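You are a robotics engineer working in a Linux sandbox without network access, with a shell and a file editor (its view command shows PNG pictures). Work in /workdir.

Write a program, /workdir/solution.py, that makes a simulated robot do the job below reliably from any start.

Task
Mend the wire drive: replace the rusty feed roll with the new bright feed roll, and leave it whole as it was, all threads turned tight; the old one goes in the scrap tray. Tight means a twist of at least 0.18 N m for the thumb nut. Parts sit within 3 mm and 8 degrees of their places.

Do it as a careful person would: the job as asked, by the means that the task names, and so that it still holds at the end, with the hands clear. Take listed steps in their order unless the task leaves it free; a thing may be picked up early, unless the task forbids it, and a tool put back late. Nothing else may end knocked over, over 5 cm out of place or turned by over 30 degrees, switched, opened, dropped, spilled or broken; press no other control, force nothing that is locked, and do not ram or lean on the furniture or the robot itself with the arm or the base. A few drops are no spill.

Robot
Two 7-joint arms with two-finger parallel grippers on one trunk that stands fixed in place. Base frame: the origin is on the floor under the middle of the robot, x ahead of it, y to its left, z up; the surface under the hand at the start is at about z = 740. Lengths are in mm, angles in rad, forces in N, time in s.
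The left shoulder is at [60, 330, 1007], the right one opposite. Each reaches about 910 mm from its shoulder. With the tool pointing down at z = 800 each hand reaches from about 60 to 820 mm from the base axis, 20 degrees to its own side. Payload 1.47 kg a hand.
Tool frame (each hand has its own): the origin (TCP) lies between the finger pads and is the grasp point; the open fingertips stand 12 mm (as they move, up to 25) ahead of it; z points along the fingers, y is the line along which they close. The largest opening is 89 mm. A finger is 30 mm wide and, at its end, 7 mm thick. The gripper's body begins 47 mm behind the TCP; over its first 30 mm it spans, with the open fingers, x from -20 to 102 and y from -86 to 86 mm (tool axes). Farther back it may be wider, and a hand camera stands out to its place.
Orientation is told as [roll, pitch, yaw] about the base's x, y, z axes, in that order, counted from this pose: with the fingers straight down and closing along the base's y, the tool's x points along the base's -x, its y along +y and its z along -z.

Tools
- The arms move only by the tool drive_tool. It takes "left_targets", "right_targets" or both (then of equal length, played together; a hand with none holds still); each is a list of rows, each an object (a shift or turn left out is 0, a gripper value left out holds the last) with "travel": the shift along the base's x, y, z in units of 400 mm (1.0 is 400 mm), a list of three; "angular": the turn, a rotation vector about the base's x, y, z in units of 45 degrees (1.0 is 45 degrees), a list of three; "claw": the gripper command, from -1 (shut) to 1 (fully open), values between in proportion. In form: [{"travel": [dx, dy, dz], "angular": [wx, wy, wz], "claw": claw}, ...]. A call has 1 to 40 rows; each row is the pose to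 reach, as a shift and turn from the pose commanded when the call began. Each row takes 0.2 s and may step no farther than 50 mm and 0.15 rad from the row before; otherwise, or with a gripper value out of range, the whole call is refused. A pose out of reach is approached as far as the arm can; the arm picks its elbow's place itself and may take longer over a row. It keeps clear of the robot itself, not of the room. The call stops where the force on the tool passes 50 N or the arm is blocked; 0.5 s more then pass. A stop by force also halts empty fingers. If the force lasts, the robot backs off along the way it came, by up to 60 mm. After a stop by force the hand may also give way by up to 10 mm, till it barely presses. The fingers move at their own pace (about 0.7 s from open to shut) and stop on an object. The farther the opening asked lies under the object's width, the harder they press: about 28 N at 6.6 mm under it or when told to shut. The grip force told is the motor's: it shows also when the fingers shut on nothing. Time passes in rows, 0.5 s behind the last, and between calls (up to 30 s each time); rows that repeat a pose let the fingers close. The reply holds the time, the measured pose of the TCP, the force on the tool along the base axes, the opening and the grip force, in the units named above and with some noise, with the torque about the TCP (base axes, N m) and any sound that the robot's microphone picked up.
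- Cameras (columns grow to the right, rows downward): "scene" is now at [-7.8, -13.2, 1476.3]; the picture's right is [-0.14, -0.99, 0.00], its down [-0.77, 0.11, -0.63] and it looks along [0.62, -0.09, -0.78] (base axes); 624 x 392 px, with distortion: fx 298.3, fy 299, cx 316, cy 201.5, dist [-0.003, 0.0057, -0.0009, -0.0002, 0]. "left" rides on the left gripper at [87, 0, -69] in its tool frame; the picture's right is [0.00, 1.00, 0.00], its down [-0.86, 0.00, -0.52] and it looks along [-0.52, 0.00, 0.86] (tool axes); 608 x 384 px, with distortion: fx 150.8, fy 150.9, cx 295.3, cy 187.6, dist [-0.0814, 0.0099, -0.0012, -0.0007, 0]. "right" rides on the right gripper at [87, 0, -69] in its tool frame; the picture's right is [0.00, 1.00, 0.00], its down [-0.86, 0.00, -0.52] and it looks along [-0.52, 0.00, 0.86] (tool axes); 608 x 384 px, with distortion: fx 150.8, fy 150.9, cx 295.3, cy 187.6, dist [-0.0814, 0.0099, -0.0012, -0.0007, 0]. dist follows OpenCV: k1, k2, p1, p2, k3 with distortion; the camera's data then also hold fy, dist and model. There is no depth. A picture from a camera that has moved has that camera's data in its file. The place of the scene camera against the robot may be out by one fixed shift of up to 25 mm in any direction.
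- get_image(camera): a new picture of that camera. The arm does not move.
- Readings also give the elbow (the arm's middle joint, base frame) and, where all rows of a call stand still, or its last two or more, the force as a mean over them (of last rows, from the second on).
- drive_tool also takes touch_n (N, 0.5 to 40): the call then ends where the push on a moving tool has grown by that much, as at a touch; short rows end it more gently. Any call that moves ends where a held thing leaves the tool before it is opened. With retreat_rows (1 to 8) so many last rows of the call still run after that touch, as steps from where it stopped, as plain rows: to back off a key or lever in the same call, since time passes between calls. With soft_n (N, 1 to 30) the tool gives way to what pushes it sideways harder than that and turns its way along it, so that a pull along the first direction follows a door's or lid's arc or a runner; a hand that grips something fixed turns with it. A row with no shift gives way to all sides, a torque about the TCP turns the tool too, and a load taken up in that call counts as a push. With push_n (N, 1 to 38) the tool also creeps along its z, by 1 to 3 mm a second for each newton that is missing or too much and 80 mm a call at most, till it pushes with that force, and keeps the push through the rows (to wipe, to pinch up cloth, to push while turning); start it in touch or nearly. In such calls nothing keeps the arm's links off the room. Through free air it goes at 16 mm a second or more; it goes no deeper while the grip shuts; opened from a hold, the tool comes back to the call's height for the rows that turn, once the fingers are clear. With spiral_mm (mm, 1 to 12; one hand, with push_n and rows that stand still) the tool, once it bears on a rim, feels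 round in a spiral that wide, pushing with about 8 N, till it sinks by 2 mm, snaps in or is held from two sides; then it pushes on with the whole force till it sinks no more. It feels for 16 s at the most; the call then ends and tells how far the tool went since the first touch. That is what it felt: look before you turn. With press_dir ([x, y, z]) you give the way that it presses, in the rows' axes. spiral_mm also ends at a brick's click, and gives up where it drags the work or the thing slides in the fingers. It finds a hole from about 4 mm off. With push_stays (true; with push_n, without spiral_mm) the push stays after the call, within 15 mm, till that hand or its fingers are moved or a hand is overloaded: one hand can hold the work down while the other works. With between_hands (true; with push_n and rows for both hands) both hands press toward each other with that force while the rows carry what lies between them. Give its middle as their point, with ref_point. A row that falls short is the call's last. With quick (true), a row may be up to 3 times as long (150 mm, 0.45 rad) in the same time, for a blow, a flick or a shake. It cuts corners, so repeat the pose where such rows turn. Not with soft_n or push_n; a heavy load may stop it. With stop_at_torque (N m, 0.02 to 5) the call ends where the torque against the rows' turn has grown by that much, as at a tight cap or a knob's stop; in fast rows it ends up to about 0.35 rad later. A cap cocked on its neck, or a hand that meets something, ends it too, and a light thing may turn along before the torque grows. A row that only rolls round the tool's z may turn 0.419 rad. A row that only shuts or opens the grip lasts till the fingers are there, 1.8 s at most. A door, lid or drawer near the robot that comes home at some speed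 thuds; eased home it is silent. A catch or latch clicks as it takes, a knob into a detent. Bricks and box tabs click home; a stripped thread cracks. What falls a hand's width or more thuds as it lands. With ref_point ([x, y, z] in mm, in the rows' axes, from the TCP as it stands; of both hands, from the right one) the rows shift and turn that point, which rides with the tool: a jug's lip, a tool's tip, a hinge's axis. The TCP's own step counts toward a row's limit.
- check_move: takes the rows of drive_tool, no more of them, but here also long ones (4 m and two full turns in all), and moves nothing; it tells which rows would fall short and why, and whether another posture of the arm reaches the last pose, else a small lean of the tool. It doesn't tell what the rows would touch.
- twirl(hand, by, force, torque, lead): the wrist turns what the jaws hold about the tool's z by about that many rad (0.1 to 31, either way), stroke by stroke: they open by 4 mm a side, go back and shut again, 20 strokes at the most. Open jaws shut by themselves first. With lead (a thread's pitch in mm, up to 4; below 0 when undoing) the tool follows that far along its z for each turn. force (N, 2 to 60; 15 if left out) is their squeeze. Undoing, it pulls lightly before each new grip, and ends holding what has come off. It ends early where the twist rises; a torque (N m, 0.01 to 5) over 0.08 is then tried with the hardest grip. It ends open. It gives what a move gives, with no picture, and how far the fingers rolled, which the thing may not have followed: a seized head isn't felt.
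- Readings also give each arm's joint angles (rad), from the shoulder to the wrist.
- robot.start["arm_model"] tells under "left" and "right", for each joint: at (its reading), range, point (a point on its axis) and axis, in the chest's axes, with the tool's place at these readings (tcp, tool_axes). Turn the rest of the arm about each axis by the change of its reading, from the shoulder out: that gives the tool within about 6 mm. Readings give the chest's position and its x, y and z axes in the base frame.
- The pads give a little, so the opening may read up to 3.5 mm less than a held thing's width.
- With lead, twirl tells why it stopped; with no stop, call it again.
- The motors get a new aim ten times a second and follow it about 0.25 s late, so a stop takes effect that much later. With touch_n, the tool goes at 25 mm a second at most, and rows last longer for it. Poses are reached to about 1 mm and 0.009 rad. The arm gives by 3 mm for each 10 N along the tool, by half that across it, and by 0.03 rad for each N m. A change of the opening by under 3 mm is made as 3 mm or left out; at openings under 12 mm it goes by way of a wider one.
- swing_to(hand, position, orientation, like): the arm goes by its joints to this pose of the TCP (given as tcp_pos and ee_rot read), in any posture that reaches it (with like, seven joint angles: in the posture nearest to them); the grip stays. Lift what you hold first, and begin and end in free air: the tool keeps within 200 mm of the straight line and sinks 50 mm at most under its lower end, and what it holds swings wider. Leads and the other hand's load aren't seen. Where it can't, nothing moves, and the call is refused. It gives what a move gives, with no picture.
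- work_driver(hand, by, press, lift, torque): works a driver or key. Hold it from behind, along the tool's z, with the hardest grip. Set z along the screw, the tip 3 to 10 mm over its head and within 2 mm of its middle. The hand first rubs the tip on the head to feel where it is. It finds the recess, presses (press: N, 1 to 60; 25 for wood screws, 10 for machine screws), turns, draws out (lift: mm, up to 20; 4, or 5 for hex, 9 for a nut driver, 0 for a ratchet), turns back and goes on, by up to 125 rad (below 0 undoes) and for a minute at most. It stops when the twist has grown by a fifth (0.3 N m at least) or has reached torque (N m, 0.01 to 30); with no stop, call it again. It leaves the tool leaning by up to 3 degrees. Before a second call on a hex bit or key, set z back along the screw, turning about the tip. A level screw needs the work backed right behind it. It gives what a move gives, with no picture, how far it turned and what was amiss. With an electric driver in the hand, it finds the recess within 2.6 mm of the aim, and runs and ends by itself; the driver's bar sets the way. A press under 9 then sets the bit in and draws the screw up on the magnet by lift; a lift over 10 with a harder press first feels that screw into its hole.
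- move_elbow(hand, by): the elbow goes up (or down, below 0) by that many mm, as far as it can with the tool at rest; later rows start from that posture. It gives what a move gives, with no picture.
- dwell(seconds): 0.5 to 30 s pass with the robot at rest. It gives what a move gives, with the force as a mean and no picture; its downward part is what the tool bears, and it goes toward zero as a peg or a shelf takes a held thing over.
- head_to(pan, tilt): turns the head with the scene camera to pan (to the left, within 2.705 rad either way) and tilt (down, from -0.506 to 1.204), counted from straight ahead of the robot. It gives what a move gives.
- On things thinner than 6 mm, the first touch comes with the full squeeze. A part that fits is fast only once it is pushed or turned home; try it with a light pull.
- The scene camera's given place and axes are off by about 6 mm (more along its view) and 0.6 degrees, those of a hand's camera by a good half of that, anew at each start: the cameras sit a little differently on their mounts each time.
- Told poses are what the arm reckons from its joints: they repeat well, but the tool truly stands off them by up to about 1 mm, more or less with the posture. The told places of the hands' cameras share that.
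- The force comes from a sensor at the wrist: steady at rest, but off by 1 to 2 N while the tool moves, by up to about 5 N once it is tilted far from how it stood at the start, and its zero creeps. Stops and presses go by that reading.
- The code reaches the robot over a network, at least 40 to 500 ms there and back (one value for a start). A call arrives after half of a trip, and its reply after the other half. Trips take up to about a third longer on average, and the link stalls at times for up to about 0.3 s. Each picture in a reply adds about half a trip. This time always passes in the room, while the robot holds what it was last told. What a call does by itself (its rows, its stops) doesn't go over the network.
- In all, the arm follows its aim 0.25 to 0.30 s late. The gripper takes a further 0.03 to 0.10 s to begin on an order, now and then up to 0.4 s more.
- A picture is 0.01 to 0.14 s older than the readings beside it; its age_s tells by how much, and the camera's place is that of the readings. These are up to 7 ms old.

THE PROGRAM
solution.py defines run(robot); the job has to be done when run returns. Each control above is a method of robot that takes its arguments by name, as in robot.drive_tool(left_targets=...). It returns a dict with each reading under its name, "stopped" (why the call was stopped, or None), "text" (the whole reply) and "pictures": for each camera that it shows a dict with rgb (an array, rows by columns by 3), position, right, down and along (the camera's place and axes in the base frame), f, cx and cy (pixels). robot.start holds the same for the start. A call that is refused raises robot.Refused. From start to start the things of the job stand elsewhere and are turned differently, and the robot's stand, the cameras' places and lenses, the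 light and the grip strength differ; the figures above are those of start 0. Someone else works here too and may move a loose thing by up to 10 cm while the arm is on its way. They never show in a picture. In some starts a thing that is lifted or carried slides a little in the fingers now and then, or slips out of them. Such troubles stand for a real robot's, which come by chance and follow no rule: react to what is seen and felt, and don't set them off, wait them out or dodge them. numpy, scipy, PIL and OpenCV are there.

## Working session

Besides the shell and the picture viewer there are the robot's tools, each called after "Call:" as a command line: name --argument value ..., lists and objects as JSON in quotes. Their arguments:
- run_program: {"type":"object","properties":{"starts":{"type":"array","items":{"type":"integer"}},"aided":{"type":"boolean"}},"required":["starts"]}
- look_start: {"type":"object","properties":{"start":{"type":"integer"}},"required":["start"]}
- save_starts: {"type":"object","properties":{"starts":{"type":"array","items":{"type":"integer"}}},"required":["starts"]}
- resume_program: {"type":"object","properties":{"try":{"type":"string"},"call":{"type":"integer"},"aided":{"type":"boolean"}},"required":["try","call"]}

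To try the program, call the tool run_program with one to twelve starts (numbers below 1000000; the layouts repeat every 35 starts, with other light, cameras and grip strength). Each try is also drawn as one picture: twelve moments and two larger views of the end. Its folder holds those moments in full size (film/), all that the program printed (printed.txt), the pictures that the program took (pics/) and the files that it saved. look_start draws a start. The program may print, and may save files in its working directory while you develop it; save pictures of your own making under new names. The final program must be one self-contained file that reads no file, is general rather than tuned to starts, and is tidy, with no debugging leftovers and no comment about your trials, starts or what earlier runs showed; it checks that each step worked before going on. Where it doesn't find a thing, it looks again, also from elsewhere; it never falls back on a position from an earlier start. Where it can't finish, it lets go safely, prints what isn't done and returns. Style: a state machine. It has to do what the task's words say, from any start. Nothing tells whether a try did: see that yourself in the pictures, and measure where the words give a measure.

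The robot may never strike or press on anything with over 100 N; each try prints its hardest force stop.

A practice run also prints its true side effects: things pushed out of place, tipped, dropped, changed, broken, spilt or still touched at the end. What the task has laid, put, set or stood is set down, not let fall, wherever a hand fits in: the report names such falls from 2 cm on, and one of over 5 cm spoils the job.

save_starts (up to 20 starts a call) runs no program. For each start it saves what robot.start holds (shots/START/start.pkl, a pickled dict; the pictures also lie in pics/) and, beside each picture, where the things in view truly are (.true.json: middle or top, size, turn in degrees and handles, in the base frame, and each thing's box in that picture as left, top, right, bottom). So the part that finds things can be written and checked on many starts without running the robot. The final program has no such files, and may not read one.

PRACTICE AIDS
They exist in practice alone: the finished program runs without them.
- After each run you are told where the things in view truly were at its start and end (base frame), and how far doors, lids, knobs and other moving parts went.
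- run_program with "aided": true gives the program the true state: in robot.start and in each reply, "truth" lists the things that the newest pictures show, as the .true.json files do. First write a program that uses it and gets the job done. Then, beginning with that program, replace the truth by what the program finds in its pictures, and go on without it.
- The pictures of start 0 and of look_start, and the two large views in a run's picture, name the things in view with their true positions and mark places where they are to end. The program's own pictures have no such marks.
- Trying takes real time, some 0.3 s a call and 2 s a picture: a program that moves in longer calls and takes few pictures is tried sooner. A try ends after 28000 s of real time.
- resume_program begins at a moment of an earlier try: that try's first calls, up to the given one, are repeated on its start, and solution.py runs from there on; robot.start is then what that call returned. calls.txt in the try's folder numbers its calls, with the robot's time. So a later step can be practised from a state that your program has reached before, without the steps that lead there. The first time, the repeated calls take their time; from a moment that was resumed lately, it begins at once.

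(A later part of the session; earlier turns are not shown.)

View /workdir/v/a.png

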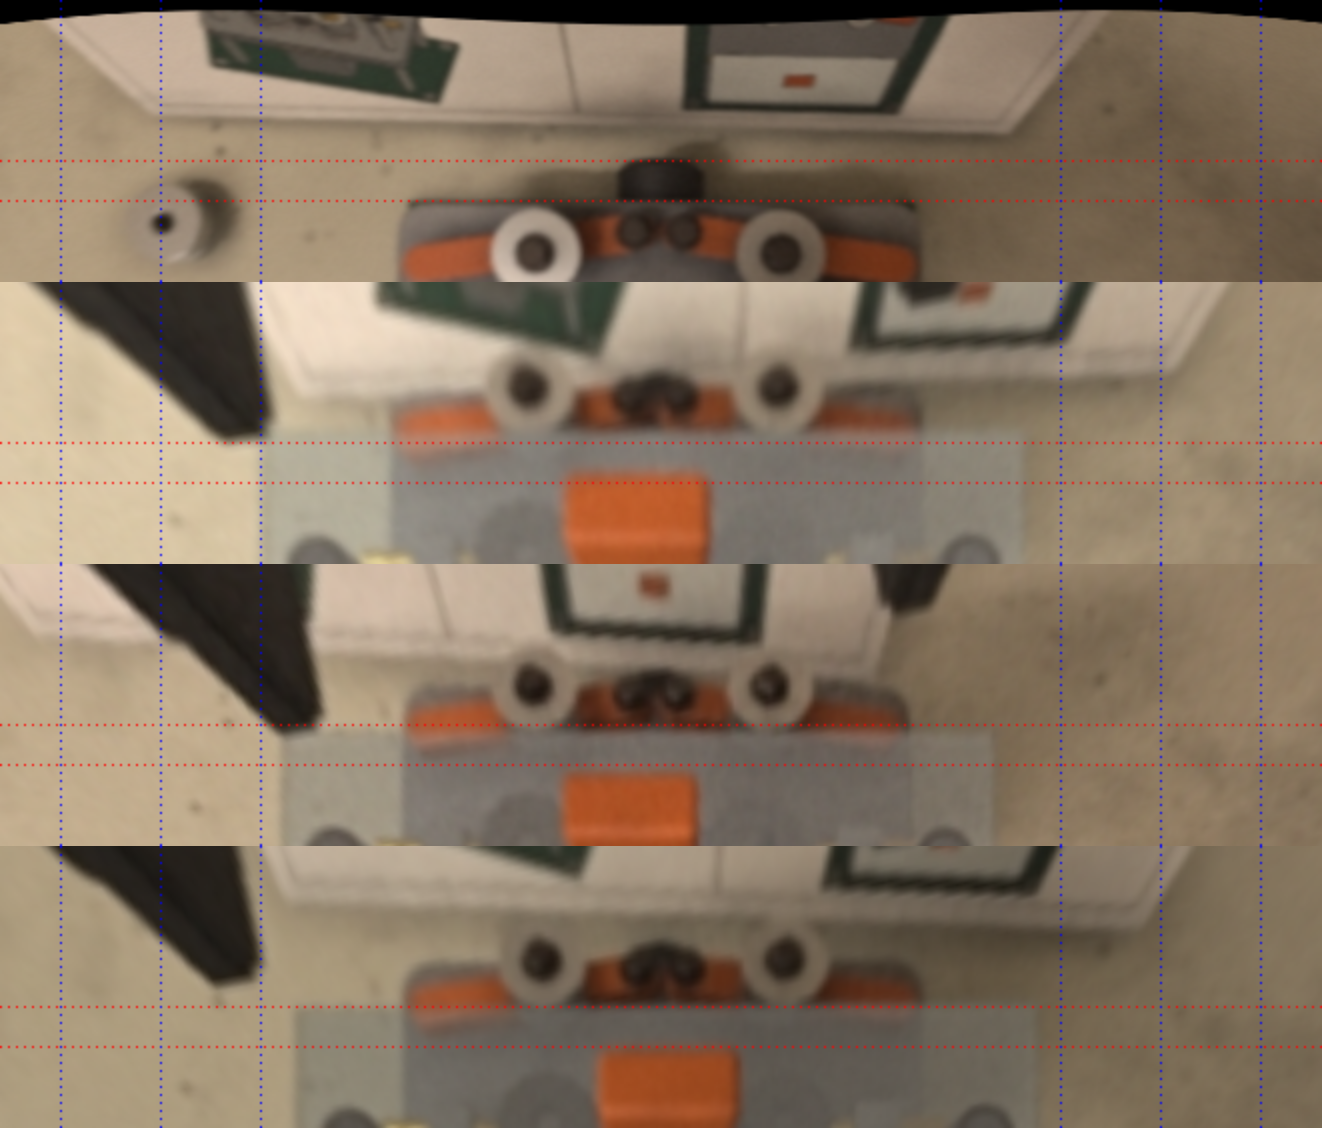

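```bash
cd /workdir && ls && wc -l src/* && cat build.sh && cat src/a_vision.py
```

```text
__pycache__
build.sh
core.py
drop.py
drop2.py
dv.py
e1.py
e2.py
e3.py
e4.py
ed.py
fix0.npy
kin.py
lg.sh
lib.py
mk.py
o.txt
pics
put.py
runs
shots
show.py
solution.py
spy.py
src
src_v1
src_v2
src_v3
src_v4
start0
t1.py
t10.py
t11.py
t12.py
t13.py
t14.py
t15.py
t16.py
t17.py
t18.py
t19.py
t2.py
t20.py
t21.py
t22.py
t23.py
t24.py
t25.py
t26.py
t27.pkl
t27.py
t28.py
t3.py
t4.py
t5.py
t6.py
t7.py
t8.py
t9.py
tr.sh
tv.py
under.py
v
vis0.py
  353 src/a_vision.py
  182 src/b_things.py
  326 src/c_hand.py
  768 src/d_job.py
 1629 total
#!/bin/bash
# build.sh dev|final
cd /workdir
cat src/a_vision.py src/b_things.py src/c_hand.py src/d_job.py > core.py
python3 -m py_compile core.py || exit 1
if [ "$1" = final ]; then cp core.py solution.py; else
cat > solution.py <<'F'
import sys; sys.path.insert(0,'/workdir')
import core, spy
def run(robot): spy.run(core,robot)
F
echo "# $(md5sum core.py)" >> solution.py
fi
"""Mend the wire drive: swap its rusty feed roll for the new one.

The guard, both thumb nuts, the bridge and one spacer come off and are laid on the table. The
rusty roll goes into the scrap tray, the new one onto its axle, and the rest goes back in reverse.
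Lengths are in mm, angles in rad, forces in N. A pose in the plane is [x, y, yaw].
"""
from collections import Counter
from dataclasses import dataclass, field, replace
from enum import Enum, auto
from functools import lru_cache
from itertools import product

import cv2
import numpy as np
from scipy.optimize import least_squares
from scipy.spatial.transform import Rotation

TABLE = 740.0
QUARTER = np.pi / 2


# ------------------------------------------------------------------------------------- geometry

def turned(points, angle):
    """Points of the plane, turned about the origin."""
    c, s = np.cos(angle), np.sin(angle)
    return np.asarray(points, float) @ np.array([[c, s], [-s, c]])


def wrapped(angle, period=2 * np.pi):
    return (angle + period / 2) % period - period / 2


def gap(a, b):
    """Level distance between two points or poses."""
    return float(np.hypot(a[0] - b[0], a[1] - b[1]))


def grid(centre, half, step):
    """Points of the plane in a rectangle, as rows (x) by columns (y) by 2."""
    axes = [c + step * np.arange(-(h // step), h // step + 1) for c, h in zip(centre, half)]
    return np.stack(np.meshgrid(*axes, indexing='ij'), -1).astype(float)


def lifted(points, z):
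    return np.concatenate([points, np.broadcast_to(z, points.shape[:-1])[..., None]], -1)


@dataclass(frozen=True)
class Box:
    """An upright box with rounded corners."""
    size_x: float
    size_y: float
    foot: float
    top: float
    radius: float = 0.0
    x: float = 0.0
    y: float = 0.0
    yaw: float = 0.0

    def at(self, pose, z=0.0):
        x, y = turned([self.x, self.y], pose[2]) + pose[:2]
        return replace(self, x=x, y=y, yaw=self.yaw + pose[2], foot=self.foot + z, top=self.top + z)

    def distance(self, points):
        """Level distance of points from the box's side, below 0 inside."""
        core = np.array([self.size_x, self.size_y]) / 2 - self.radius
        d = abs(turned(points[..., :2] - [self.x, self.y], -self.yaw)) - core
        return np.linalg.norm(np.maximum(d, 0), axis=-1) + np.minimum(d.max(-1), 0) - self.radius

    def hides(self, eye, points):
        """Whether the box stands between the eye and each point."""
        start = np.append(turned(eye[:2] - [self.x, self.y], -self.yaw), eye[2])
        way = lifted(turned(points[..., :2] - eye[:2], -self.yaw), points[..., 2] - eye[2]) + 1e-9
        low = (np.array([-self.size_x / 2, -self.size_y / 2, self.foot]) - start) / way
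        high = (np.array([self.size_x / 2, self.size_y / 2, self.top]) - start) / way
        enter, leave = np.minimum(low, high).max(-1), np.maximum(low, high).min(-1)
        return (enter < leave) & (enter < 1) & (leave > 0)

    def outline(self, step=1.5):
        """Points round the box's side, and the outward normal at each."""
        core = np.array([self.size_x, self.size_y]) / 2 - self.radius
        count = max(1, int(self.radius * QUARTER / step))
        angles = (np.arange(4 * count) + 0.5) * QUARTER / count
        normals = [np.c_[np.cos(angles), np.sin(angles)]]
        points = [np.sign(normals[0]) * core]
        for normal in np.array([[1, 0], [0, 1], [-1, 0], [0, -1]]):
            along = normal[::-1] * core
            count = int(2 * abs(along).max() / step)
            shares = (np.arange(count) + 0.5) * 2 / max(count, 1) - 1
            points.append(normal * core + shares[:, None] * along)
            normals.append(np.tile(normal, (count, 1)))
        normals = np.vstack(normals)
        points = np.vstack(points) + self.radius * normals
        return turned(points, self.yaw) + [self.x, self.y], turned(normals, self.yaw)

    def hull(self):
        """Points on the box's underside, and on its side for some way up."""
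        rim = self.outline(6)[0]
        floor = grid((self.x, self.y), [np.hypot(self.size_x, self.size_y) / 2] * 2, 8).reshape(-1, 2)
        return np.vstack([lifted(floor[self.distance(floor) < 0], self.foot),
                          *(lifted(rim, min(self.foot + rise, self.top)) for rise in (0, 15, 35, 65, 120, 200)
                            if self.foot + rise < self.top + 15)])


def disc(diameter, foot, top):
    return Box(diameter, diameter, foot, top, diameter / 2)


def clearance(points, obstacles):
    """The least distance from points to obstacles; passing over one counts for a little more."""
    return min(np.maximum(box.distance(points), points[:, 2] - box.top + 3).min() for box in obstacles)


def passing_height(boxes, start, end, obstacles, margin=12):
    """The least height at which boxes pass over all obstacles on the way from one pose to another."""
    poses = np.linspace(start, end, 2 + int(gap(start, end) / 15 + abs(end[2] - start[2]) / 0.15))
    height = -np.inf
    for box in boxes:
        points = box.outline(8)[0]
        swept = np.vstack([turned(points, yaw) + (x, y) for x, y, yaw in poses])
        for obstacle in obstacles:
            if obstacle.top - box.foot + margin > height and obstacle.distance(swept).min() < margin:
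                height = obstacle.top - box.foot + margin
    return height


# --------------------------------------------------------------------------------------- seeing

# Mean and spread of each colour's redness, blueness and log brightness, with the table as white.
COLOURS = {
    'green': ((-0.115, -0.01, -1.05), (0.05, 0.06, 0.6)),
    'orange': ((0.24, -0.11, -0.45), (0.07, 0.06, 0.6)),
    'red': ((0.31, 0.0, -0.7), (0.13, 0.06, 0.9)),
    'pink': ((0.08, -0.01, -0.2), (0.035, 0.05, 0.6)),
    'rust': ((0.15, -0.055, -0.75), (0.05, 0.04, 0.6)),
    'blue': ((-0.09, 0.22, -0.6), (0.07, 0.10, 0.7)),
    'brass': ((0.05, -0.14, -0.3), (0.05, 0.07, 0.7)),
    'black': ((0.0, 0.02, -1.45), (0.06, 0.06, 0.5)),
    'steel': ((-0.01, 0.02, 0.0), (0.06, 0.07, 0.7)),
}
# Mixes of red, green and blue that are higher on a thing than round it, for finding its edge.
TINTS = {
    'green': (-1, 0, 0), 'orange': (1, -1, 0), 'red': (1, -1, 0), 'rust': (1, -1, 0), 'blue': (-1, 0, 1),
    'unblue': (1, 0, -1), 'brass': (0.5, 0.5, -1), 'black': (-0.33, -0.33, -0.33),
}


def finger_reach(width):
    """How far the fingertips stand ahead of the TCP at an opening."""
    return np.interp(width, [20, 37, 55, 70, 89], [25.2, 24.5, 22.2, 18.8, 12.1])


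class View:
    """A picture with its camera; for a hand's camera also the hand that hides part of it."""

    def __init__(self, picture, hand=None):
        self.eye = np.array(picture['position'], float) - (hand.camera_offset if hand else 0)
        self.axes = np.array([picture['right'], picture['down'], picture['along']], float)
        self.focal = np.array([picture['f'], picture.get('fy', picture['f'])])
        self.middle = np.array([picture['cx'], picture['cy']])
        self.dist = picture.get('dist', np.zeros(5))
        self.mount = hand.mount if hand else np.zeros(6)
        self.tool = (hand.position, hand.rotation, hand.width) if hand else None
        self.rgb = picture['rgb'].astype(np.float32)
        table = lifted(grid((520, 0), (240, 400), 12), TABLE)
        samples = self.sample(self.rgb, table)[self.sees(table)]
        if len(samples) < 20:
            samples = self.rgb.reshape(-1, 3)
        light = samples.sum(1)
        self.rgb /= np.median(samples[light >= np.percentile(light, 40)], 0).clip(1)

    def project(self, points):
        """Pixels of points; mount is the camera's shift and turn from its told place."""
        q = (points - self.eye) @ self.axes.T - self.mount[:3]
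        q = q @ Rotation.from_rotvec(self.mount[3:]).as_matrix()
        x, y = (np.clip(q[..., i] / np.maximum(q[..., 2], 1), -3, 3) for i in (0, 1))
        k1, k2, p1, p2, k3 = self.dist
        r = x * x + y * y
        gain = 1 + r * (k1 + r * (k2 + r * k3))
        bent = [x * gain + 2 * p1 * x * y + p2 * (r + 2 * x * x),
                y * gain + 2 * p2 * x * y + p1 * (r + 2 * y * y)]
        return np.stack(bent, -1) * self.focal + self.middle

    def sample(self, image, points):
        pixels = self.project(points).astype(np.float32)
        return cv2.remap(image, pixels[..., 0], pixels[..., 1], cv2.INTER_LINEAR)

    def sees(self, points, screens=()):
        """Whether each point is in the picture, hidden neither by the hand nor by a screen."""
        q, pixels = (points - self.eye) @ self.axes.T, self.project(points)
        seen = (q[..., 2] > 20) & (np.hypot(q[..., 0], q[..., 1]) < 2 * q[..., 2])
        seen &= ((pixels > 8) & (pixels < np.array(self.rgb.shape[1::-1]) - 8)).all(-1)
        for screen in screens:
            seen &= ~screen.hides(self.eye, points)
        if self.tool:
            position, rotation, width = self.tool
            eye, local = (self.eye - position) @ rotation, (points - position) @ rotation
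            local[..., 1] = abs(local[..., 1])
            tip = finger_reach(width)
            for part in (Box(34, 18, -60, tip + 3, y=width / 2 + 7),
                         Box(36, 60, -60, tip - 35, y=width / 2 + 30), Box(44, 100, -90, -44)):
                seen &= ~part.hides(eye, local)
        return seen

    def unshaded(self, places, z, screens):
        """Whether each place of a level grid at height z is in view."""
        seen, step = np.uint8(self.sees(lifted(places, z))), places[1, 0, 0] - places[0, 0, 0]
        for screen in screens:
            if screen.top > z:
                rim = screen.outline(8)[0] - self.eye[:2]
                shadow = np.vstack([self.eye[:2] + rim * (self.eye[2] - z) / max(self.eye[2] - height, 10)
                                    for height in (max(screen.foot, z), screen.top)])
                cells = np.int32(np.round((shadow - places[0, 0]) / step))
                cv2.fillConvexPoly(seen, cv2.convexHull(cells[:, ::-1].copy()), 0)
        return seen > 0

    def channel(self, name, points):
        """How much the picture at a grid of points has of a colour, of 'shade' or of 'detail'."""
        rgb = self.sample(self.rgb, points)
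        total = rgb.sum(-1) + 0.1
        red, blue = (rgb[..., 0] - rgb[..., 1]) / total, (rgb[..., 2] - rgb[..., 1]) / total
        light = np.log(total / 3.1)
        if name == 'shade':
            return -light
        if name == 'detail':
            return abs(light - cv2.blur(light, (5, 5)))
        mean, spread = np.float32(COLOURS[name])
        return np.exp(-0.5 * (((np.stack([red, blue, light], -1) - mean) / spread) ** 2).sum(-1))

    def edges(self, tint, points, outward, reach):
        """Where the tint falls most steeply near each outline point: pixel, normal, found."""
        pixels = self.project(points)
        along = self.project(points + lifted(turned(outward, QUARTER), 0)) - pixels
        normals = turned(along, QUARTER) / np.linalg.norm(along, axis=1, keepdims=True).clip(1e-6)
        outside = self.project(points + lifted(outward, 0)) - pixels
        normals *= np.sign((outside * normals).sum(1, keepdims=True))
        steps = np.arange(-reach - 1.5, reach + 1.51, 0.25)
        line = (pixels[:, None] + steps[:, None] * normals[:, None]).astype(np.float32)
        image = cv2.GaussianBlur(self.rgb @ np.float32(TINTS[tint]), (0, 0), 0.6)
        profile = cv2.remap(image, line[..., 0], line[..., 1], cv2.INTER_CUBIC)
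        fall = profile[:, :-6] - profile[:, 6:]
        best = fall[:, 1:-1].argmax(1) + 1
        before, peak, after = (fall[np.arange(len(best)), best + i] for i in (-1, 0, 1))
        shift = np.clip(0.5 * (before - after) / np.minimum(before - 2 * peak + after, -1e-9), -1, 1)
        found = (peak >= before) & (peak >= after) & (peak > 0.04)
        return pixels + (steps[best + 3] + 0.25 * shift)[:, None] * normals, normals, found


@dataclass(frozen=True)
class Blob:
    """A level patch that has more of a channel than a band round it, which begins a margin away."""
    channel: str
    patch: Box
    margin: float = 0.0
    band: float = 0.0
    contrast: float = 0.7
    enclosed: bool = False      # whether the band has less on every side, not just on the whole
    least: float = 0.0          # what it scores even where it does not show

    @property
    def reach(self):
        return np.hypot(self.patch.size_x, self.patch.size_y) / 2 + self.margin + self.band

    def score(self, values, seen, step, yaw):
        """How well it shows with its middle at each place of a grid."""
        away = replace(self.patch, x=0, y=0, yaw=yaw).distance(grid((0, 0), (self.reach, self.reach), step))

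        def mean(mask, needed):
            kernel = np.float32(mask / mask.sum())
            share = cv2.filter2D(seen, -1, kernel)
            return cv2.filter2D(values, -1, kernel) / share.clip(needed), share >= needed
        inside, valid = mean(away <= 0, 0.6)
        if self.band:
            band = abs(away - self.margin - self.band / 2) <= self.band / 2
            outside, enough = mean(band, 0.7 if self.enclosed else 0.3)
            outside = cv2.dilate(inside, np.uint8(band)) if self.enclosed else outside
            inside, valid = inside - outside, valid & enough
        return np.clip(valid * inside / self.contrast, self.least, 2)

    def scores(self, values, seen, step, yaws):
        """How well it shows for a thing at each yaw and each place of a grid."""
        scores, score = [], None
        for yaw in yaws:
            if score is None or self.patch.size_x != self.patch.size_y:
                score = self.score(values, seen, step, yaw)
            rows, columns = turned([self.patch.x, self.patch.y], yaw) / step
            scores.append(cv2.warpAffine(score, np.array([[1, 0, -columns], [0, 1, -rows]]), score.shape[::-1]))
        return np.array(scores)


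def section(views, channel, places, z, screens):
    """What the views agree on of a channel in a level grid at height z, and where enough of them see it."""
    seen = np.array([view.unshaded(places, z, screens) for view in views])
    values = np.array([view.channel(channel, lifted(places, z)) for view in views])
    count = seen.sum(0)
    enough = count >= min(2, len(views))
    agreed = (np.where(seen, values, 9).min(0) + (values * seen).sum(0) / count.clip(1)) / 2
    return np.float32(agreed * enough), np.float32(enough)


def detect(views, blobs, centre, half, heights=(TABLE,), yaws=(0.0,), screens=(), step=2.0):
    """Where in a rectangle all blobs show, standing at one of the heights: (score, pose, z), best first."""
    extent = max(np.hypot(blob.patch.x, blob.patch.y) + blob.reach for blob in blobs)
    places = grid(centre, np.add(half, extent), step)
    scores = np.ones((len(heights), len(yaws), *places.shape[:2]), np.float32)
    for level, z in zip(scores, heights):
        for blob in blobs:
            values, seen = section(views, blob.channel, places, z + blob.patch.top, screens)
            level *= blob.scores(values, seen, step, yaws) ** (1 / len(blobs))
    best = scores.max((0, 1)) * (abs(places - centre[:2]) <= half).all(-1)
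    peaks = (best > 0.3) & (best >= cv2.dilate(best, np.ones((15, 15))))
    found = []
    for i, j in zip(*np.nonzero(peaks)):
        level, turn = np.unravel_index(scores[..., i, j].argmax(), scores.shape[:2])
        found.append((best[i, j], np.append(places[i, j], yaws[turn]), heights[level]))
    return sorted(found, key=lambda entry: -entry[0])


def fit(views, model, guess, spread, reaches=(4, 2, 1.5), screens=()):
    """Fit outlines to the views' edges. model(values) lists (tint, box) for each view.

    Returns the values, and the share of the outlines in view that has an edge on it.
    """
    values = guess = np.array(guess, float)

    def silhouette(view, box, near=None):
        points, outward = box.outline()
        if near is None:
            near = ((view.eye[:2] - points) * outward).sum(1) > 0
        return lifted(points, np.where(near, box.foot, box.top)), outward, near

    def misfits(trial):
        outlines = model(trial)
        return np.concatenate([
            ((views[i].project(silhouette(views[i], outlines[i][j][1], near)[0]) - pixels) * normals).sum(1)[used]
            for i, j, near, pixels, normals, used in matches])

    def cost(trial, scale):
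        off = misfits(trial) / scale
        return np.append(0.3 * np.sign(off) * np.sqrt(np.log1p(off ** 2)), (trial - guess) / spread)

    for reach in reaches:
        matches, in_view = [], 0
        for i, (view, outlines) in enumerate(zip(views, model(values))):
            for j, (tint, box) in enumerate(outlines):
                points, outward, near = silhouette(view, box)
                pixels, normals, found = view.edges(tint, points, outward, reach)
                seen = view.sees(points, [screen for screen in screens if screen.foot > box.top])
                matches.append((i, j, near, pixels, normals, found & seen))
                in_view += seen.sum()
        values = least_squares(cost, values, x_scale=spread, args=(max(0.3, reach / 6),)).x
    return values, (abs(misfits(values)) < 1).sum() / max(in_view, 1)
```

```bash
cd /workdir && cat src/b_things.py
```

```text
# --------------------------------------------------------------------------------------- things

@dataclass(frozen=True)
class Rest:
    """A way in which a part can lie. Heights count from what it lies on."""
    blobs: tuple        # what it is found by
    yaws: tuple         # the yaws that look different
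    grip: tuple         # the middle of where the pads take it
    width: float        # between the fingers
    turn: float = 0.0   # from x toward z, to bring it upright; the fingers then close along y, else along x
    alike: int = 1      # how many times in a full turn the rest repeats


@dataclass(frozen=True)
class Kind:
    """A sort of part. Heights count from its own foot."""
    body: tuple         # boxes for the room that it takes, the widest first
    rests: tuple        # the first is upright
    outlines: tuple     # (tint, box): what it is measured by
    opening: float      # of the fingers on the drive
    seat: float         # height of its foot above the table when it is in place
    entry: float        # how much higher it first meets its axle or pins

    @property
    def upright(self):
        return self.rests[0]

    @property
    def round(self):
        return self.body[0].size_x == self.body[0].size_y

    @property
    def length(self):
        return self.body[0].size_y

    @property
    def height(self):
        return self.body[-1].top

    @property
    def hang(self):
        """The height of the TCP while the part is held."""
        return self.upright.grip[2] + FINGER - BITE


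FINGER = 25     # how far the shut fingertips stand ahead of the TCP
BITE = 5        # how far they reach past the middle of a grip


def patch(size_x, size_y, z, x=0.0, y=0.0):
    return Box(size_x, size_y, z, z, x=x, y=y)


def spot(diameter, z, x=0.0, y=0.0):
    return Box(diameter, diameter, z, z, diameter / 2, x, y)


def fan(count, span=np.pi):
    return tuple((np.arange(count) - count // 2) * span / count)


def sockets(x, z, contrast, least):
    return tuple(Blob('shade', spot(14, z, x, y), 5, 8, contrast, least=least) for y in (84, -84))


HANDLE = Box(15.3, 30.8, 31.5, 49, 2)
GUARD = Kind((Box(64, 192, 0, 32), HANDLE), (
    Rest((Blob('orange', patch(14, 30, 42), 6, 10), *sockets(0, 14, 0.2, 0.4)), fan(30), (0, 0, 38.5), 16, alike=2),
    Rest((Blob('orange', patch(18, 30, 33, 11), 6, 10), *sockets(-8, 15, 0.25, 0)),
         fan(60, 2 * np.pi), (21, 0, 35), 31, 0.82),
    Rest((Blob('pink', patch(16, 30, 13, 7), 6, 10), *sockets(-11, 35, 0.8, 0)),
         fan(60, 2 * np.pi), (-15, 84, 39), 16, 1.35),
    Rest((Blob('pink', patch(14, 30, 10), 6, 10), *sockets(0, 40, 0.8, 0)), fan(30), (0, 84, 42), 16, 0.7, 2),
), (('orange', HANDLE),), 36, 100, 15)

NUT_RIM = Box(26, 26, 4, 15, 13)
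NUT = Kind((disc(27, 0, 15),), (
    Rest((Blob('shade', spot(6, 15), 4.5, 2, 0.4, True), Blob('black', spot(25, 10))),
         fan(1), (0, 0, 9), 26.7, alike=24),
    Rest((Blob('black', patch(14, 24, 13), 3, 8),), fan(12), (0, 0, 13), 26.7, 1.05),
), (('black', NUT_RIM),), 39, 105, 11)
NUT_HEADLONG = Rest((), fan(1), (0, 0, 7), 26.7, 1.5, 24)

BRIDGE = Kind((Box(24, 90, 0, 9, 12),), (
    Rest((Blob('blue', Box(22, 88, 6, 6, 11), 5, 8),), fan(20), (0, 0, 6.5), 24, alike=2),
    Rest((Blob('blue', patch(8, 76, 20), 3, 8),), fan(30), (0, 0, 18), 9, alike=2),
), (('blue', Box(23.5, 89, 9, 9, 11.7)), ('unblue', spot(9, 9, y=33)), ('unblue', spot(9, 9, y=-33))), 40, 96, 20)

SPACER = Kind((disc(20, 0, 12),), (
    Rest((Blob('shade', spot(8, 12), 2.5, 3, 0.5), Blob('brass', spot(20, 10), 4, 8, 0.5)),
         fan(1), (0, 0, 7), 20, alike=24),
    Rest((Blob('brass', patch(11, 18, 10), 3, 8),), fan(12), (0, 0, 10), 20, 1.05, 2),
), (('brass', spot(20, 12)), ('black', spot(11.3, 12))), 36, 84, 32)

ROLL_BORE = Blob('shade', spot(8, 14), 7, 3, 0.6, True)
RUSTY_ROLL = Kind((disc(37, 0, 14),), (
    Rest((replace(ROLL_BORE, least=0.2), Blob('rust', spot(34, 10), 5, 8)), fan(1), (0, 0, 7), 37, alike=24),
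    Rest((Blob('rust', patch(13, 33, 18), 3, 8),), fan(12), (0, 0, 18), 37, 1.05, 2),
), (('rust', spot(35.5, 14)), ('black', spot(10.5, 14))), 48, 70, 46)
BRIGHT_ROLL = replace(RUSTY_ROLL, outlines=(('black', spot(10.5, 14)),), rests=(
    replace(RUSTY_ROLL.rests[0], blobs=(ROLL_BORE, Blob('steel', spot(34, 14)))),
    replace(RUSTY_ROLL.rests[1], blobs=(Blob('detail', patch(14, 28, 30), 6, 8, 0.09), Blob('steel', patch(12, 20, 34)),
                                        Blob('shade', patch(2.5, 14, 36), 1, 3, 0.25, least=0.3)))))

TRAY = Box(100, 120, 0, 30, 10)
TRAY_BLOBS = (Blob('red', Box(90, 110, 22, 22, 10), 15, 15),)
TRAY_FLOOR = 4
TRAY_BODY = (replace(TRAY, top=TRAY_FLOOR), *(Box(4, 120, 0, 30, x=x) for x in (48, -48)),
             *(Box(100, 4, 0, 30, y=y) for y in (58, -58)))

# The drive, from the table's top midway between its axles; x points to its back.
AXLES = (33.0, -33.0)
GUARD_X = -8.0
PLATE = Box(153.5, 249, 0, 4.7, 2, x=22.8)
DECK = Box(146, 212, 46, 61, x=25)
DRIVE_BLOBS = (Blob('green', patch(18, 236, 4, x=-42), 6, 14, 0.4),
               Blob('orange', patch(14, 30, 142, x=GUARD_X), 10, 10))
DRIVE_SIDE = (                          # one of its two mirrored halves
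    Box(14, 14, 0, 10, 7, -44, 114), Box(14, 14, 0, 10, 7, 89, 114),        # bolts in the plate
    Box(48, 48, 60, 70, 24, y=33), Box(10, 10, 60, 116, 5, y=33),           # gear and axle
    Box(16, 16, 60, 100, 8, GUARD_X, 84), Box(7, 7, 60, 114, 3, GUARD_X, 84),   # post and pin for the guard
    Box(15, 15, 60, 83, x=18.5, y=73), Box(7, 42, 73, 81, x=18.5, y=80),    # wire guide
    Box(28, 92, 60, 78, x=74, y=46), Box(32, 32, 60, 90, 16, 75, 41))       # pressure arm and its roller
DRIVE_BODY = (PLATE, Box(138, 200, 0, 60, 10, x=25), disc(30, 60, 70), Box(30, 40, 0, 60, x=95),
              *(replace(box, y=side * box.y) for box in DRIVE_SIDE for side in (1, -1)))
TABLE_TOP = Box(800, 1300, -40, 0)
LEAFLET = tuple(Box(300, 620, 0, top, x=front + 150) for front, top in ((100, 30), (122, 70), (150, 130), (195, 270)))


class Place(Enum):
    DRIVE = 'on its axle or pins'
    FITTED = 'fitted to the drive'
    TABLE = 'upright on the table'
    TRAY = 'in the scrap tray'
    HAND = 'in the hand'
    ASTRAY = 'lying askew or hemmed in'
    LOST = 'lost from sight'


@dataclass(frozen=True)
class Sighting:
    score: float
    rest: Rest
    pose: np.ndarray
    z: float


@dataclass(eq=False)
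class Part:
    name: str
    kind: Kind
    home: tuple                     # x, y on the drive
    place: Place = Place.DRIVE
    pose: np.ndarray = field(default_factory=lambda: np.zeros(3))   # where it last was off the drive
    seen: Sighting = None           # while it is astray
    misses: list = field(default_factory=list)      # where it was reached for in vain since it last moved

    def missed_at(self, pose):
        return sum(gap(pose, miss) < 12 for miss in self.misses)


def measure(views, kind, pose, z, spread_z=1e-3):
    """The exact pose and height of a part that lies flat, and how well its outlines fit."""
    def model(values):
        return [[(tint, box.at(values, values[3])) for tint, box in kind.outlines]] * len(views)
    values, quality = fit(views, model, np.append(pose, z), np.array([5, 5, 1e-3 if kind.round else 0.2, spread_z]))
    return values[:3], values[3], quality


def calibrate(views, drive):
    """The mount of the views' camera and the drive's pose, from its base plate and guard handle."""
    def model(values):
        for view in views:
            view.mount = values[3:]
        handle = replace(HANDLE, x=GUARD_X).at(values, TABLE + GUARD.seat)
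        return [[('green', PLATE.at(values, TABLE)), ('orange', handle)]] * len(views)
    spread = np.array([10, 10, 0.1, 3, 3, 5, 0.003, 0.003, 0.003])
    values, quality = fit(views, model, np.append(drive, np.zeros(6)), spread, (14, 10, 7, 5, 3, 2, 1.5),
                          [DECK.at(drive, TABLE)])
    return values[:3], values[3:], quality
```

```bash
cd /workdir && cat src/c_hand.py
```

```text
# --------------------------------------------------------------------------------------- moving

class Trouble(Exception):
    """A step did not work as it should."""


class Dropped(Trouble):
    """The part has left the fingers."""


class Link:
    """The robot, and its latest readings."""

    def __init__(self, robot):
        self.robot, self.readings = robot, robot.start

    def call(self, control, **arguments):
        try:
            reply = getattr(self.robot, control)(**arguments)
        except self.robot.Refused as refusal:
            raise Trouble(f'{control} was refused: {refusal}') from refusal
        if 'left_tcp_pos' in reply:
            self.readings = reply
        return reply

    def picture(self, camera):
        return self.call('get_image', camera=camera)['pictures'][camera]


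def row(shift=(0, 0, 0), turn=0.0, opening=None):
    """A row of drive_tool. The turn is an angle about the vertical, or a rotation vector."""
    angular = turn if np.ndim(turn) else (0, 0, turn)
    entry = {'travel': [float(v) / 400 for v in shift], 'angular': [float(v) / (np.pi / 4) for v in angular]}
    if opening is not None:
        entry['claw'] = float(np.clip(opening / 44.4 - 1, -1, 1))
    return entry


def turning_rows(turn, rise=0.0):
    """Rows that only roll the tool, as it rises by so much."""
    shares = np.linspace(0, 1, int(abs(turn) / 0.41) + 2)[1:]
    return [row((0, 0, share * rise), share * turn) for share in shares]


def attitude(yaw, lean):
    """The tool's turn from straight down: a yaw, then a lean given as a level rotation vector."""
    return Rotation.from_rotvec([*lean, 0]) * Rotation.from_rotvec([0, 0, yaw])


def pitched(yaw, pitch):
    """The lean that pitches the tool about the line along which it closes, its camera upward."""
    return turned([0, pitch], yaw)


def hand_boxes(opening):
    """The room that a hand takes, from its TCP, at a yaw of 0."""
    return (Box(30, opening + 15, -FINGER, -8), Box(32, opening + 28, -8, 8), Box(36, opening + 60, 8, 35),
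            Box(44, opening + 90, 35, 80), Box(90, 56, 45, 100, x=-62), disc(120, 75, 300))


@lru_cache
def hand_hull(opening):
    return np.vstack([box.hull() for box in hand_boxes(opening)])


def hand_points(opening, tcp, yaw, pitch=0.0):
    return attitude(yaw, pitched(yaw, pitch)).apply(hand_hull(opening)) + tcp


class Hand:
    """One arm. aim, yaw and lean are the pose that its tool was last told."""

    STIFFNESS = 1.6         # N for each mm that the aim lies under the tool
    ARM, WRIST = 723, 276   # from the shoulder to the wrist at full stretch, and from there to the TCP
    WRIST_RANGE = 2.7       # the last joint is used this far either way
    POSTURE = [0.0, -0.7, 0.0, 2.3, 0.0, 1.5, -1.5]     # elbow up, all joints far from their ends

    def __init__(self, link, name):
        self.link, self.name = link, name
        self.side = 1 if name == 'left' else -1
        self.shoulder = np.array([60.0, 330.0 * self.side, 1007.0])
        self.berth = np.array([330.0, 320.0 * self.side, 1080.0])
        self.mount, self.camera_offsets = np.zeros(6), []
        self.aim, self.yaw, self.lean = np.zeros(3), 0.0, np.zeros(2)
        self.arrivals = 0           # since the aim was last taken from a reading
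        self.parked = False
        self.strained = False       # whether a pose has been out of reach since it was last parked
        self.load = None            # the part in the fingers
        self.hold = np.zeros(3)     # its pose from the TCP, at a yaw of 0
        self.askew = False          # whether it is held in some other way than upright

    def reading(self, key):
        return np.array(self.link.readings[f'{self.name}_{key}'], float)

    @property
    def position(self):
        return self.reading('tcp_pos')

    @property
    def pose(self):
        return np.append(self.aim, self.yaw)

    @property
    def rotation(self):
        return Rotation.from_euler('xyz', self.reading('ee_rot')).as_matrix() @ np.diag([-1.0, 1, -1])

    @property
    def axis(self):
        """The way that the fingers were told to point."""
        return attitude(self.yaw, self.lean).apply([0, 0, -1])

    @property
    def width(self):
        return float(self.reading('width'))

    @property
    def push(self):
        """The upward force on the tool."""
        return self.reading('wrist_force')[2]

    @property
    def camera_offset(self):
        """How far the camera's told place lies off, along the base axes."""
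        return np.mean(self.camera_offsets, 0)

    @property
    def load_box(self):
        """The room that the held part takes, from the TCP, at a yaw of 0."""
        kind = self.load.kind
        if self.askew:
            return disc(kind.length + 20 + 2 * np.linalg.norm(self.hold[:2]), -FINGER - kind.height - 12, 0)
        return kind.body[0].at([0, 0, QUARTER], -kind.hang)

    def load_offset(self, yaw):
        """The level way from the TCP to the held part's middle, at a yaw."""
        return turned(self.hold[:2], yaw)

    def reach(self, z):
        """How far from the shoulder the upright tool can stand at a height."""
        return np.sqrt(self.ARM ** 2 - (z + self.WRIST - self.shoulder[2]) ** 2)

    def reaches(self, tcp, axis):
        return np.linalg.norm(tcp - self.WRIST * axis - self.shoulder) < self.ARM

    def spare_reach(self, point):
        return self.reach(TABLE + 100) - gap(point, self.shoulder)

    def serves(self, point):
        """Whether the hand gets to a point with ease, and clear of the other one at its berth."""
        return self.spare_reach(point) > 20 and gap(point, self.berth * [1, -1, 1]) > 250

    def within_reach(self, point, z):
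        """The point at a height, drawn toward the shoulder as far as needed."""
        share = min(1, self.reach(z) / gap(point, self.shoulder))
        return np.append(self.shoulder[:2] + share * (point[:2] - self.shoulder[:2]), z)

    def middle_yaw(self, point):
        """The yaw in the middle of the wrist's range over a point."""
        return np.arctan2(point[1] - self.shoulder[1], point[0] - self.shoulder[0]) + self.side * np.pi

    def can_turn_to(self, yaw, point):
        return abs(yaw - self.middle_yaw(point)) < self.WRIST_RANGE + 0.2

    def wrist_limits(self):
        """The least and the greatest yaw that the wrist allows where it is."""
        middle = self.yaw - self.side * self.reading('joint angles')[6]
        return middle - self.WRIST_RANGE, middle + self.WRIST_RANGE

    @property
    def twisted(self):
        """Whether the arm has got into a posture that leaves it little room to move."""
        joints = self.reading('joint angles')
        return self.strained or abs(joints[0]) > 1.4 or joints[5] < 0.2

    def look(self):
        picture = self.link.picture(self.name)
        self.camera_offsets.append(picture['position'] - (self.position + self.rotation @ [87, 0, -69]))
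        return View(picture, self)

    def take_reading(self, near_yaw):
        """Take the measured pose as the one last told."""
        turn = Rotation.from_euler('xyz', self.reading('ee_rot'))
        self.yaw = near_yaw + wrapped(2 * np.arctan2(*turn.as_quat()[2:]) - near_yaw)
        self.lean = (turn * attitude(-self.yaw, (0, 0))).as_rotvec()[:2]
        self.aim, self.arrivals = self.position, 1

    def park(self):
        """Swing up and aside, out of the scene camera's and the other arm's way."""
        if not self.parked:
            yaw = self.side * QUARTER
            self.link.call('swing_to', hand=self.name, position=list(self.berth), orientation=[0, 0, yaw],
                           like=self.POSTURE)
            if np.linalg.norm(self.position - self.berth) > 10:
                self.take_reading(yaw)
                raise Trouble(f'the {self.name} arm did not get to its rest')
            self.aim, self.yaw, self.lean, self.arrivals = self.berth, yaw, np.zeros(2), 10
            self.parked, self.strained = True, False

    def drive(self, rows, shift=(0, 0, 0), turn=0.0, lean=None, **options):
        """Play rows that end at that shift, turn and lean. Returns whether the call was stopped."""
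        self.parked = False
        reply = self.link.call('drive_tool', **{f'{self.name}_targets': rows}, **options)
        stopped, shift = reply['stopped'], np.array(shift, float)
        short = 'out of reach' in reply['text']
        self.strained |= short
        if stopped and 'touch_n' in options and 'on the row' in reply['text'] and not turn:
            self.aim = self.aim + shift * np.dot(self.position - self.aim, shift) / np.dot(shift, shift)
            self.arrivals = min(self.arrivals, 3)
        elif stopped or short:
            self.take_reading(self.yaw + turn / 2)
        else:
            self.aim, self.yaw = self.aim + shift, self.yaw + turn
            self.lean = self.lean if lean is None else lean
        if self.load and self.width < (5 if self.askew else self.load.kind.upright.width - 5):
            raise Dropped(f'the {self.load.name} has left the fingers')
        if short or (stopped and not options):
            raise Trouble(f'the {self.name} arm was stopped: {stopped or "out of reach"}')
        return bool(stopped)

    def line(self, target, yaw=None, opening=None, lean=None, step=45.0, rest=0, **options):
        """Move in a straight line. Returns whether the move was stopped."""
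        shift, turn = target - self.aim, 0.0 if yaw is None else yaw - self.yaw
        tip = np.zeros(2) if lean is None else lean - self.lean
        count = np.ceil(max(np.linalg.norm(shift) / step, np.hypot(turn, np.linalg.norm(tip)) / 0.14, 1))
        undo = attitude(self.yaw, self.lean).inv()
        rows = [row(t * shift, (attitude(self.yaw + t * turn, self.lean + t * tip) * undo).as_rotvec(), opening)
                for t in np.linspace(0, 1, int(min(count, 40 - rest)) + 1)[1:]]
        return self.drive(rows + rows[-1:] * rest, shift, turn, self.lean + tip, **options)

    def arrive(self, target):
        """Check that a move through free air has ended at its target, and make up for what is missing."""
        for _ in range(3):
            miss = self.position - target
            if np.linalg.norm(miss) < 2.5:
                self.arrivals += 1
                self.aim = target + miss / self.arrivals * (self.arrivals < 6)
                return
            self.aim, self.arrivals = self.position, 1
            self.line(target, rest=1)
        raise Trouble(f'the {self.name} hand does not get to {target.round()}')

    def go(self, target, yaw=None, opening=None, lean=(0, 0)):
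        """Move in a straight line through free air."""
        self.line(target, yaw, opening, np.array(lean, float), rest=1)
        self.arrive(target)

    def follow(self, poses, opening=None):
        """Move upright through free air from one [x, y, z, yaw] to the next, resting briefly at each.

        The fingers take the new opening once the first pose is reached.
        """
        if self.lean.any():
            self.go(poses[0][:3])
        track = [(self.pose, None)]
        for index, pose in enumerate(poses):
            last = track[-1][0]
            length, turn = np.linalg.norm((pose - last)[:3]), abs(pose - last)[3]
            span = max(length / (30 if self.load else 45), turn / (0.14 if length > 0.3 else 0.41))
            count = int(np.ceil(span - 0.01))
            if count or pose is poses[-1]:
                way = [*np.linspace(last, pose, count + 1)[1:], pose]
                track += [(between, opening if index else None) for between in way]
        for first in range(1, len(track), 40):
            steps = [(pose - self.pose, claw) for pose, claw in track[first:first + 40]]
            self.drive([row(step[:3], step[3], claw) for step, claw in steps], steps[-1][0][:3], steps[-1][0][3])
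        self.arrive(poses[-1][:3])

    def level(self):
        if self.lean.any():
            self.line(self.aim, lean=np.zeros(2))

    def roll_to(self, yaw):
        self.level()
        turn = yaw - self.yaw
        if abs(turn) > 1e-3:
            rows = turning_rows(turn)
            self.drive(rows + rows[-1:], turn=turn)

    def steady(self, point):
        """Take out what is left between the tool and a point that it was sent over."""
        for _ in range(2):
            miss = np.append(self.position[:2] - point[:2], 0)
            if np.linalg.norm(miss) > 0.8:
                self.line(self.aim - 0.7 * miss, rest=1)

    def feel(self, target, force):
        """Go slowly to a point. Returns whether something met with that force stopped it."""
        return np.linalg.norm(target - self.aim) > 0.5 and self.line(target, step=4, touch_n=force)

    def feel_to(self, z, force):
        return self.feel(np.append(self.aim[:2], z), force)

    def grip(self, opening):
        self.drive([row(opening=opening)])

    def grasp(self, part, hold, askew=False):
        opening = self.width
        self.grip(0)
        width = self.width
        if not (7 < width < opening - 2 if askew else abs(width - part.kind.upright.width) < 3):
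            self.grip(opening)
            raise Trouble(f'the fingers shut to {width} mm on the {part.name}')
        self.load, self.hold, self.askew, part.place = part, np.array(hold, float), askew, Place.HAND

    def release(self, place):
        part, self.load = self.load, None
        part.place = place
        self.grip(self.width + 13 if self.askew else part.kind.opening)

    def press(self, force, rows=None, turn=0.0, **options):
        """Push down with a force, standing still or through rows, then take the push off again.

        Returns the reply's text.
        """
        idle = self.push
        self.drive(rows or [row()] * 3, turn=turn, push_n=force, **options)
        report = self.link.readings['text']
        for _ in range(4):
            self.aim = self.position
            if self.push - idle < 1.5:
                break
            self.line(self.aim + [0, 0, (self.push - idle) / self.STIFFNESS], rest=2)
        self.aim, self.arrivals = self.position, 1
        return report
```

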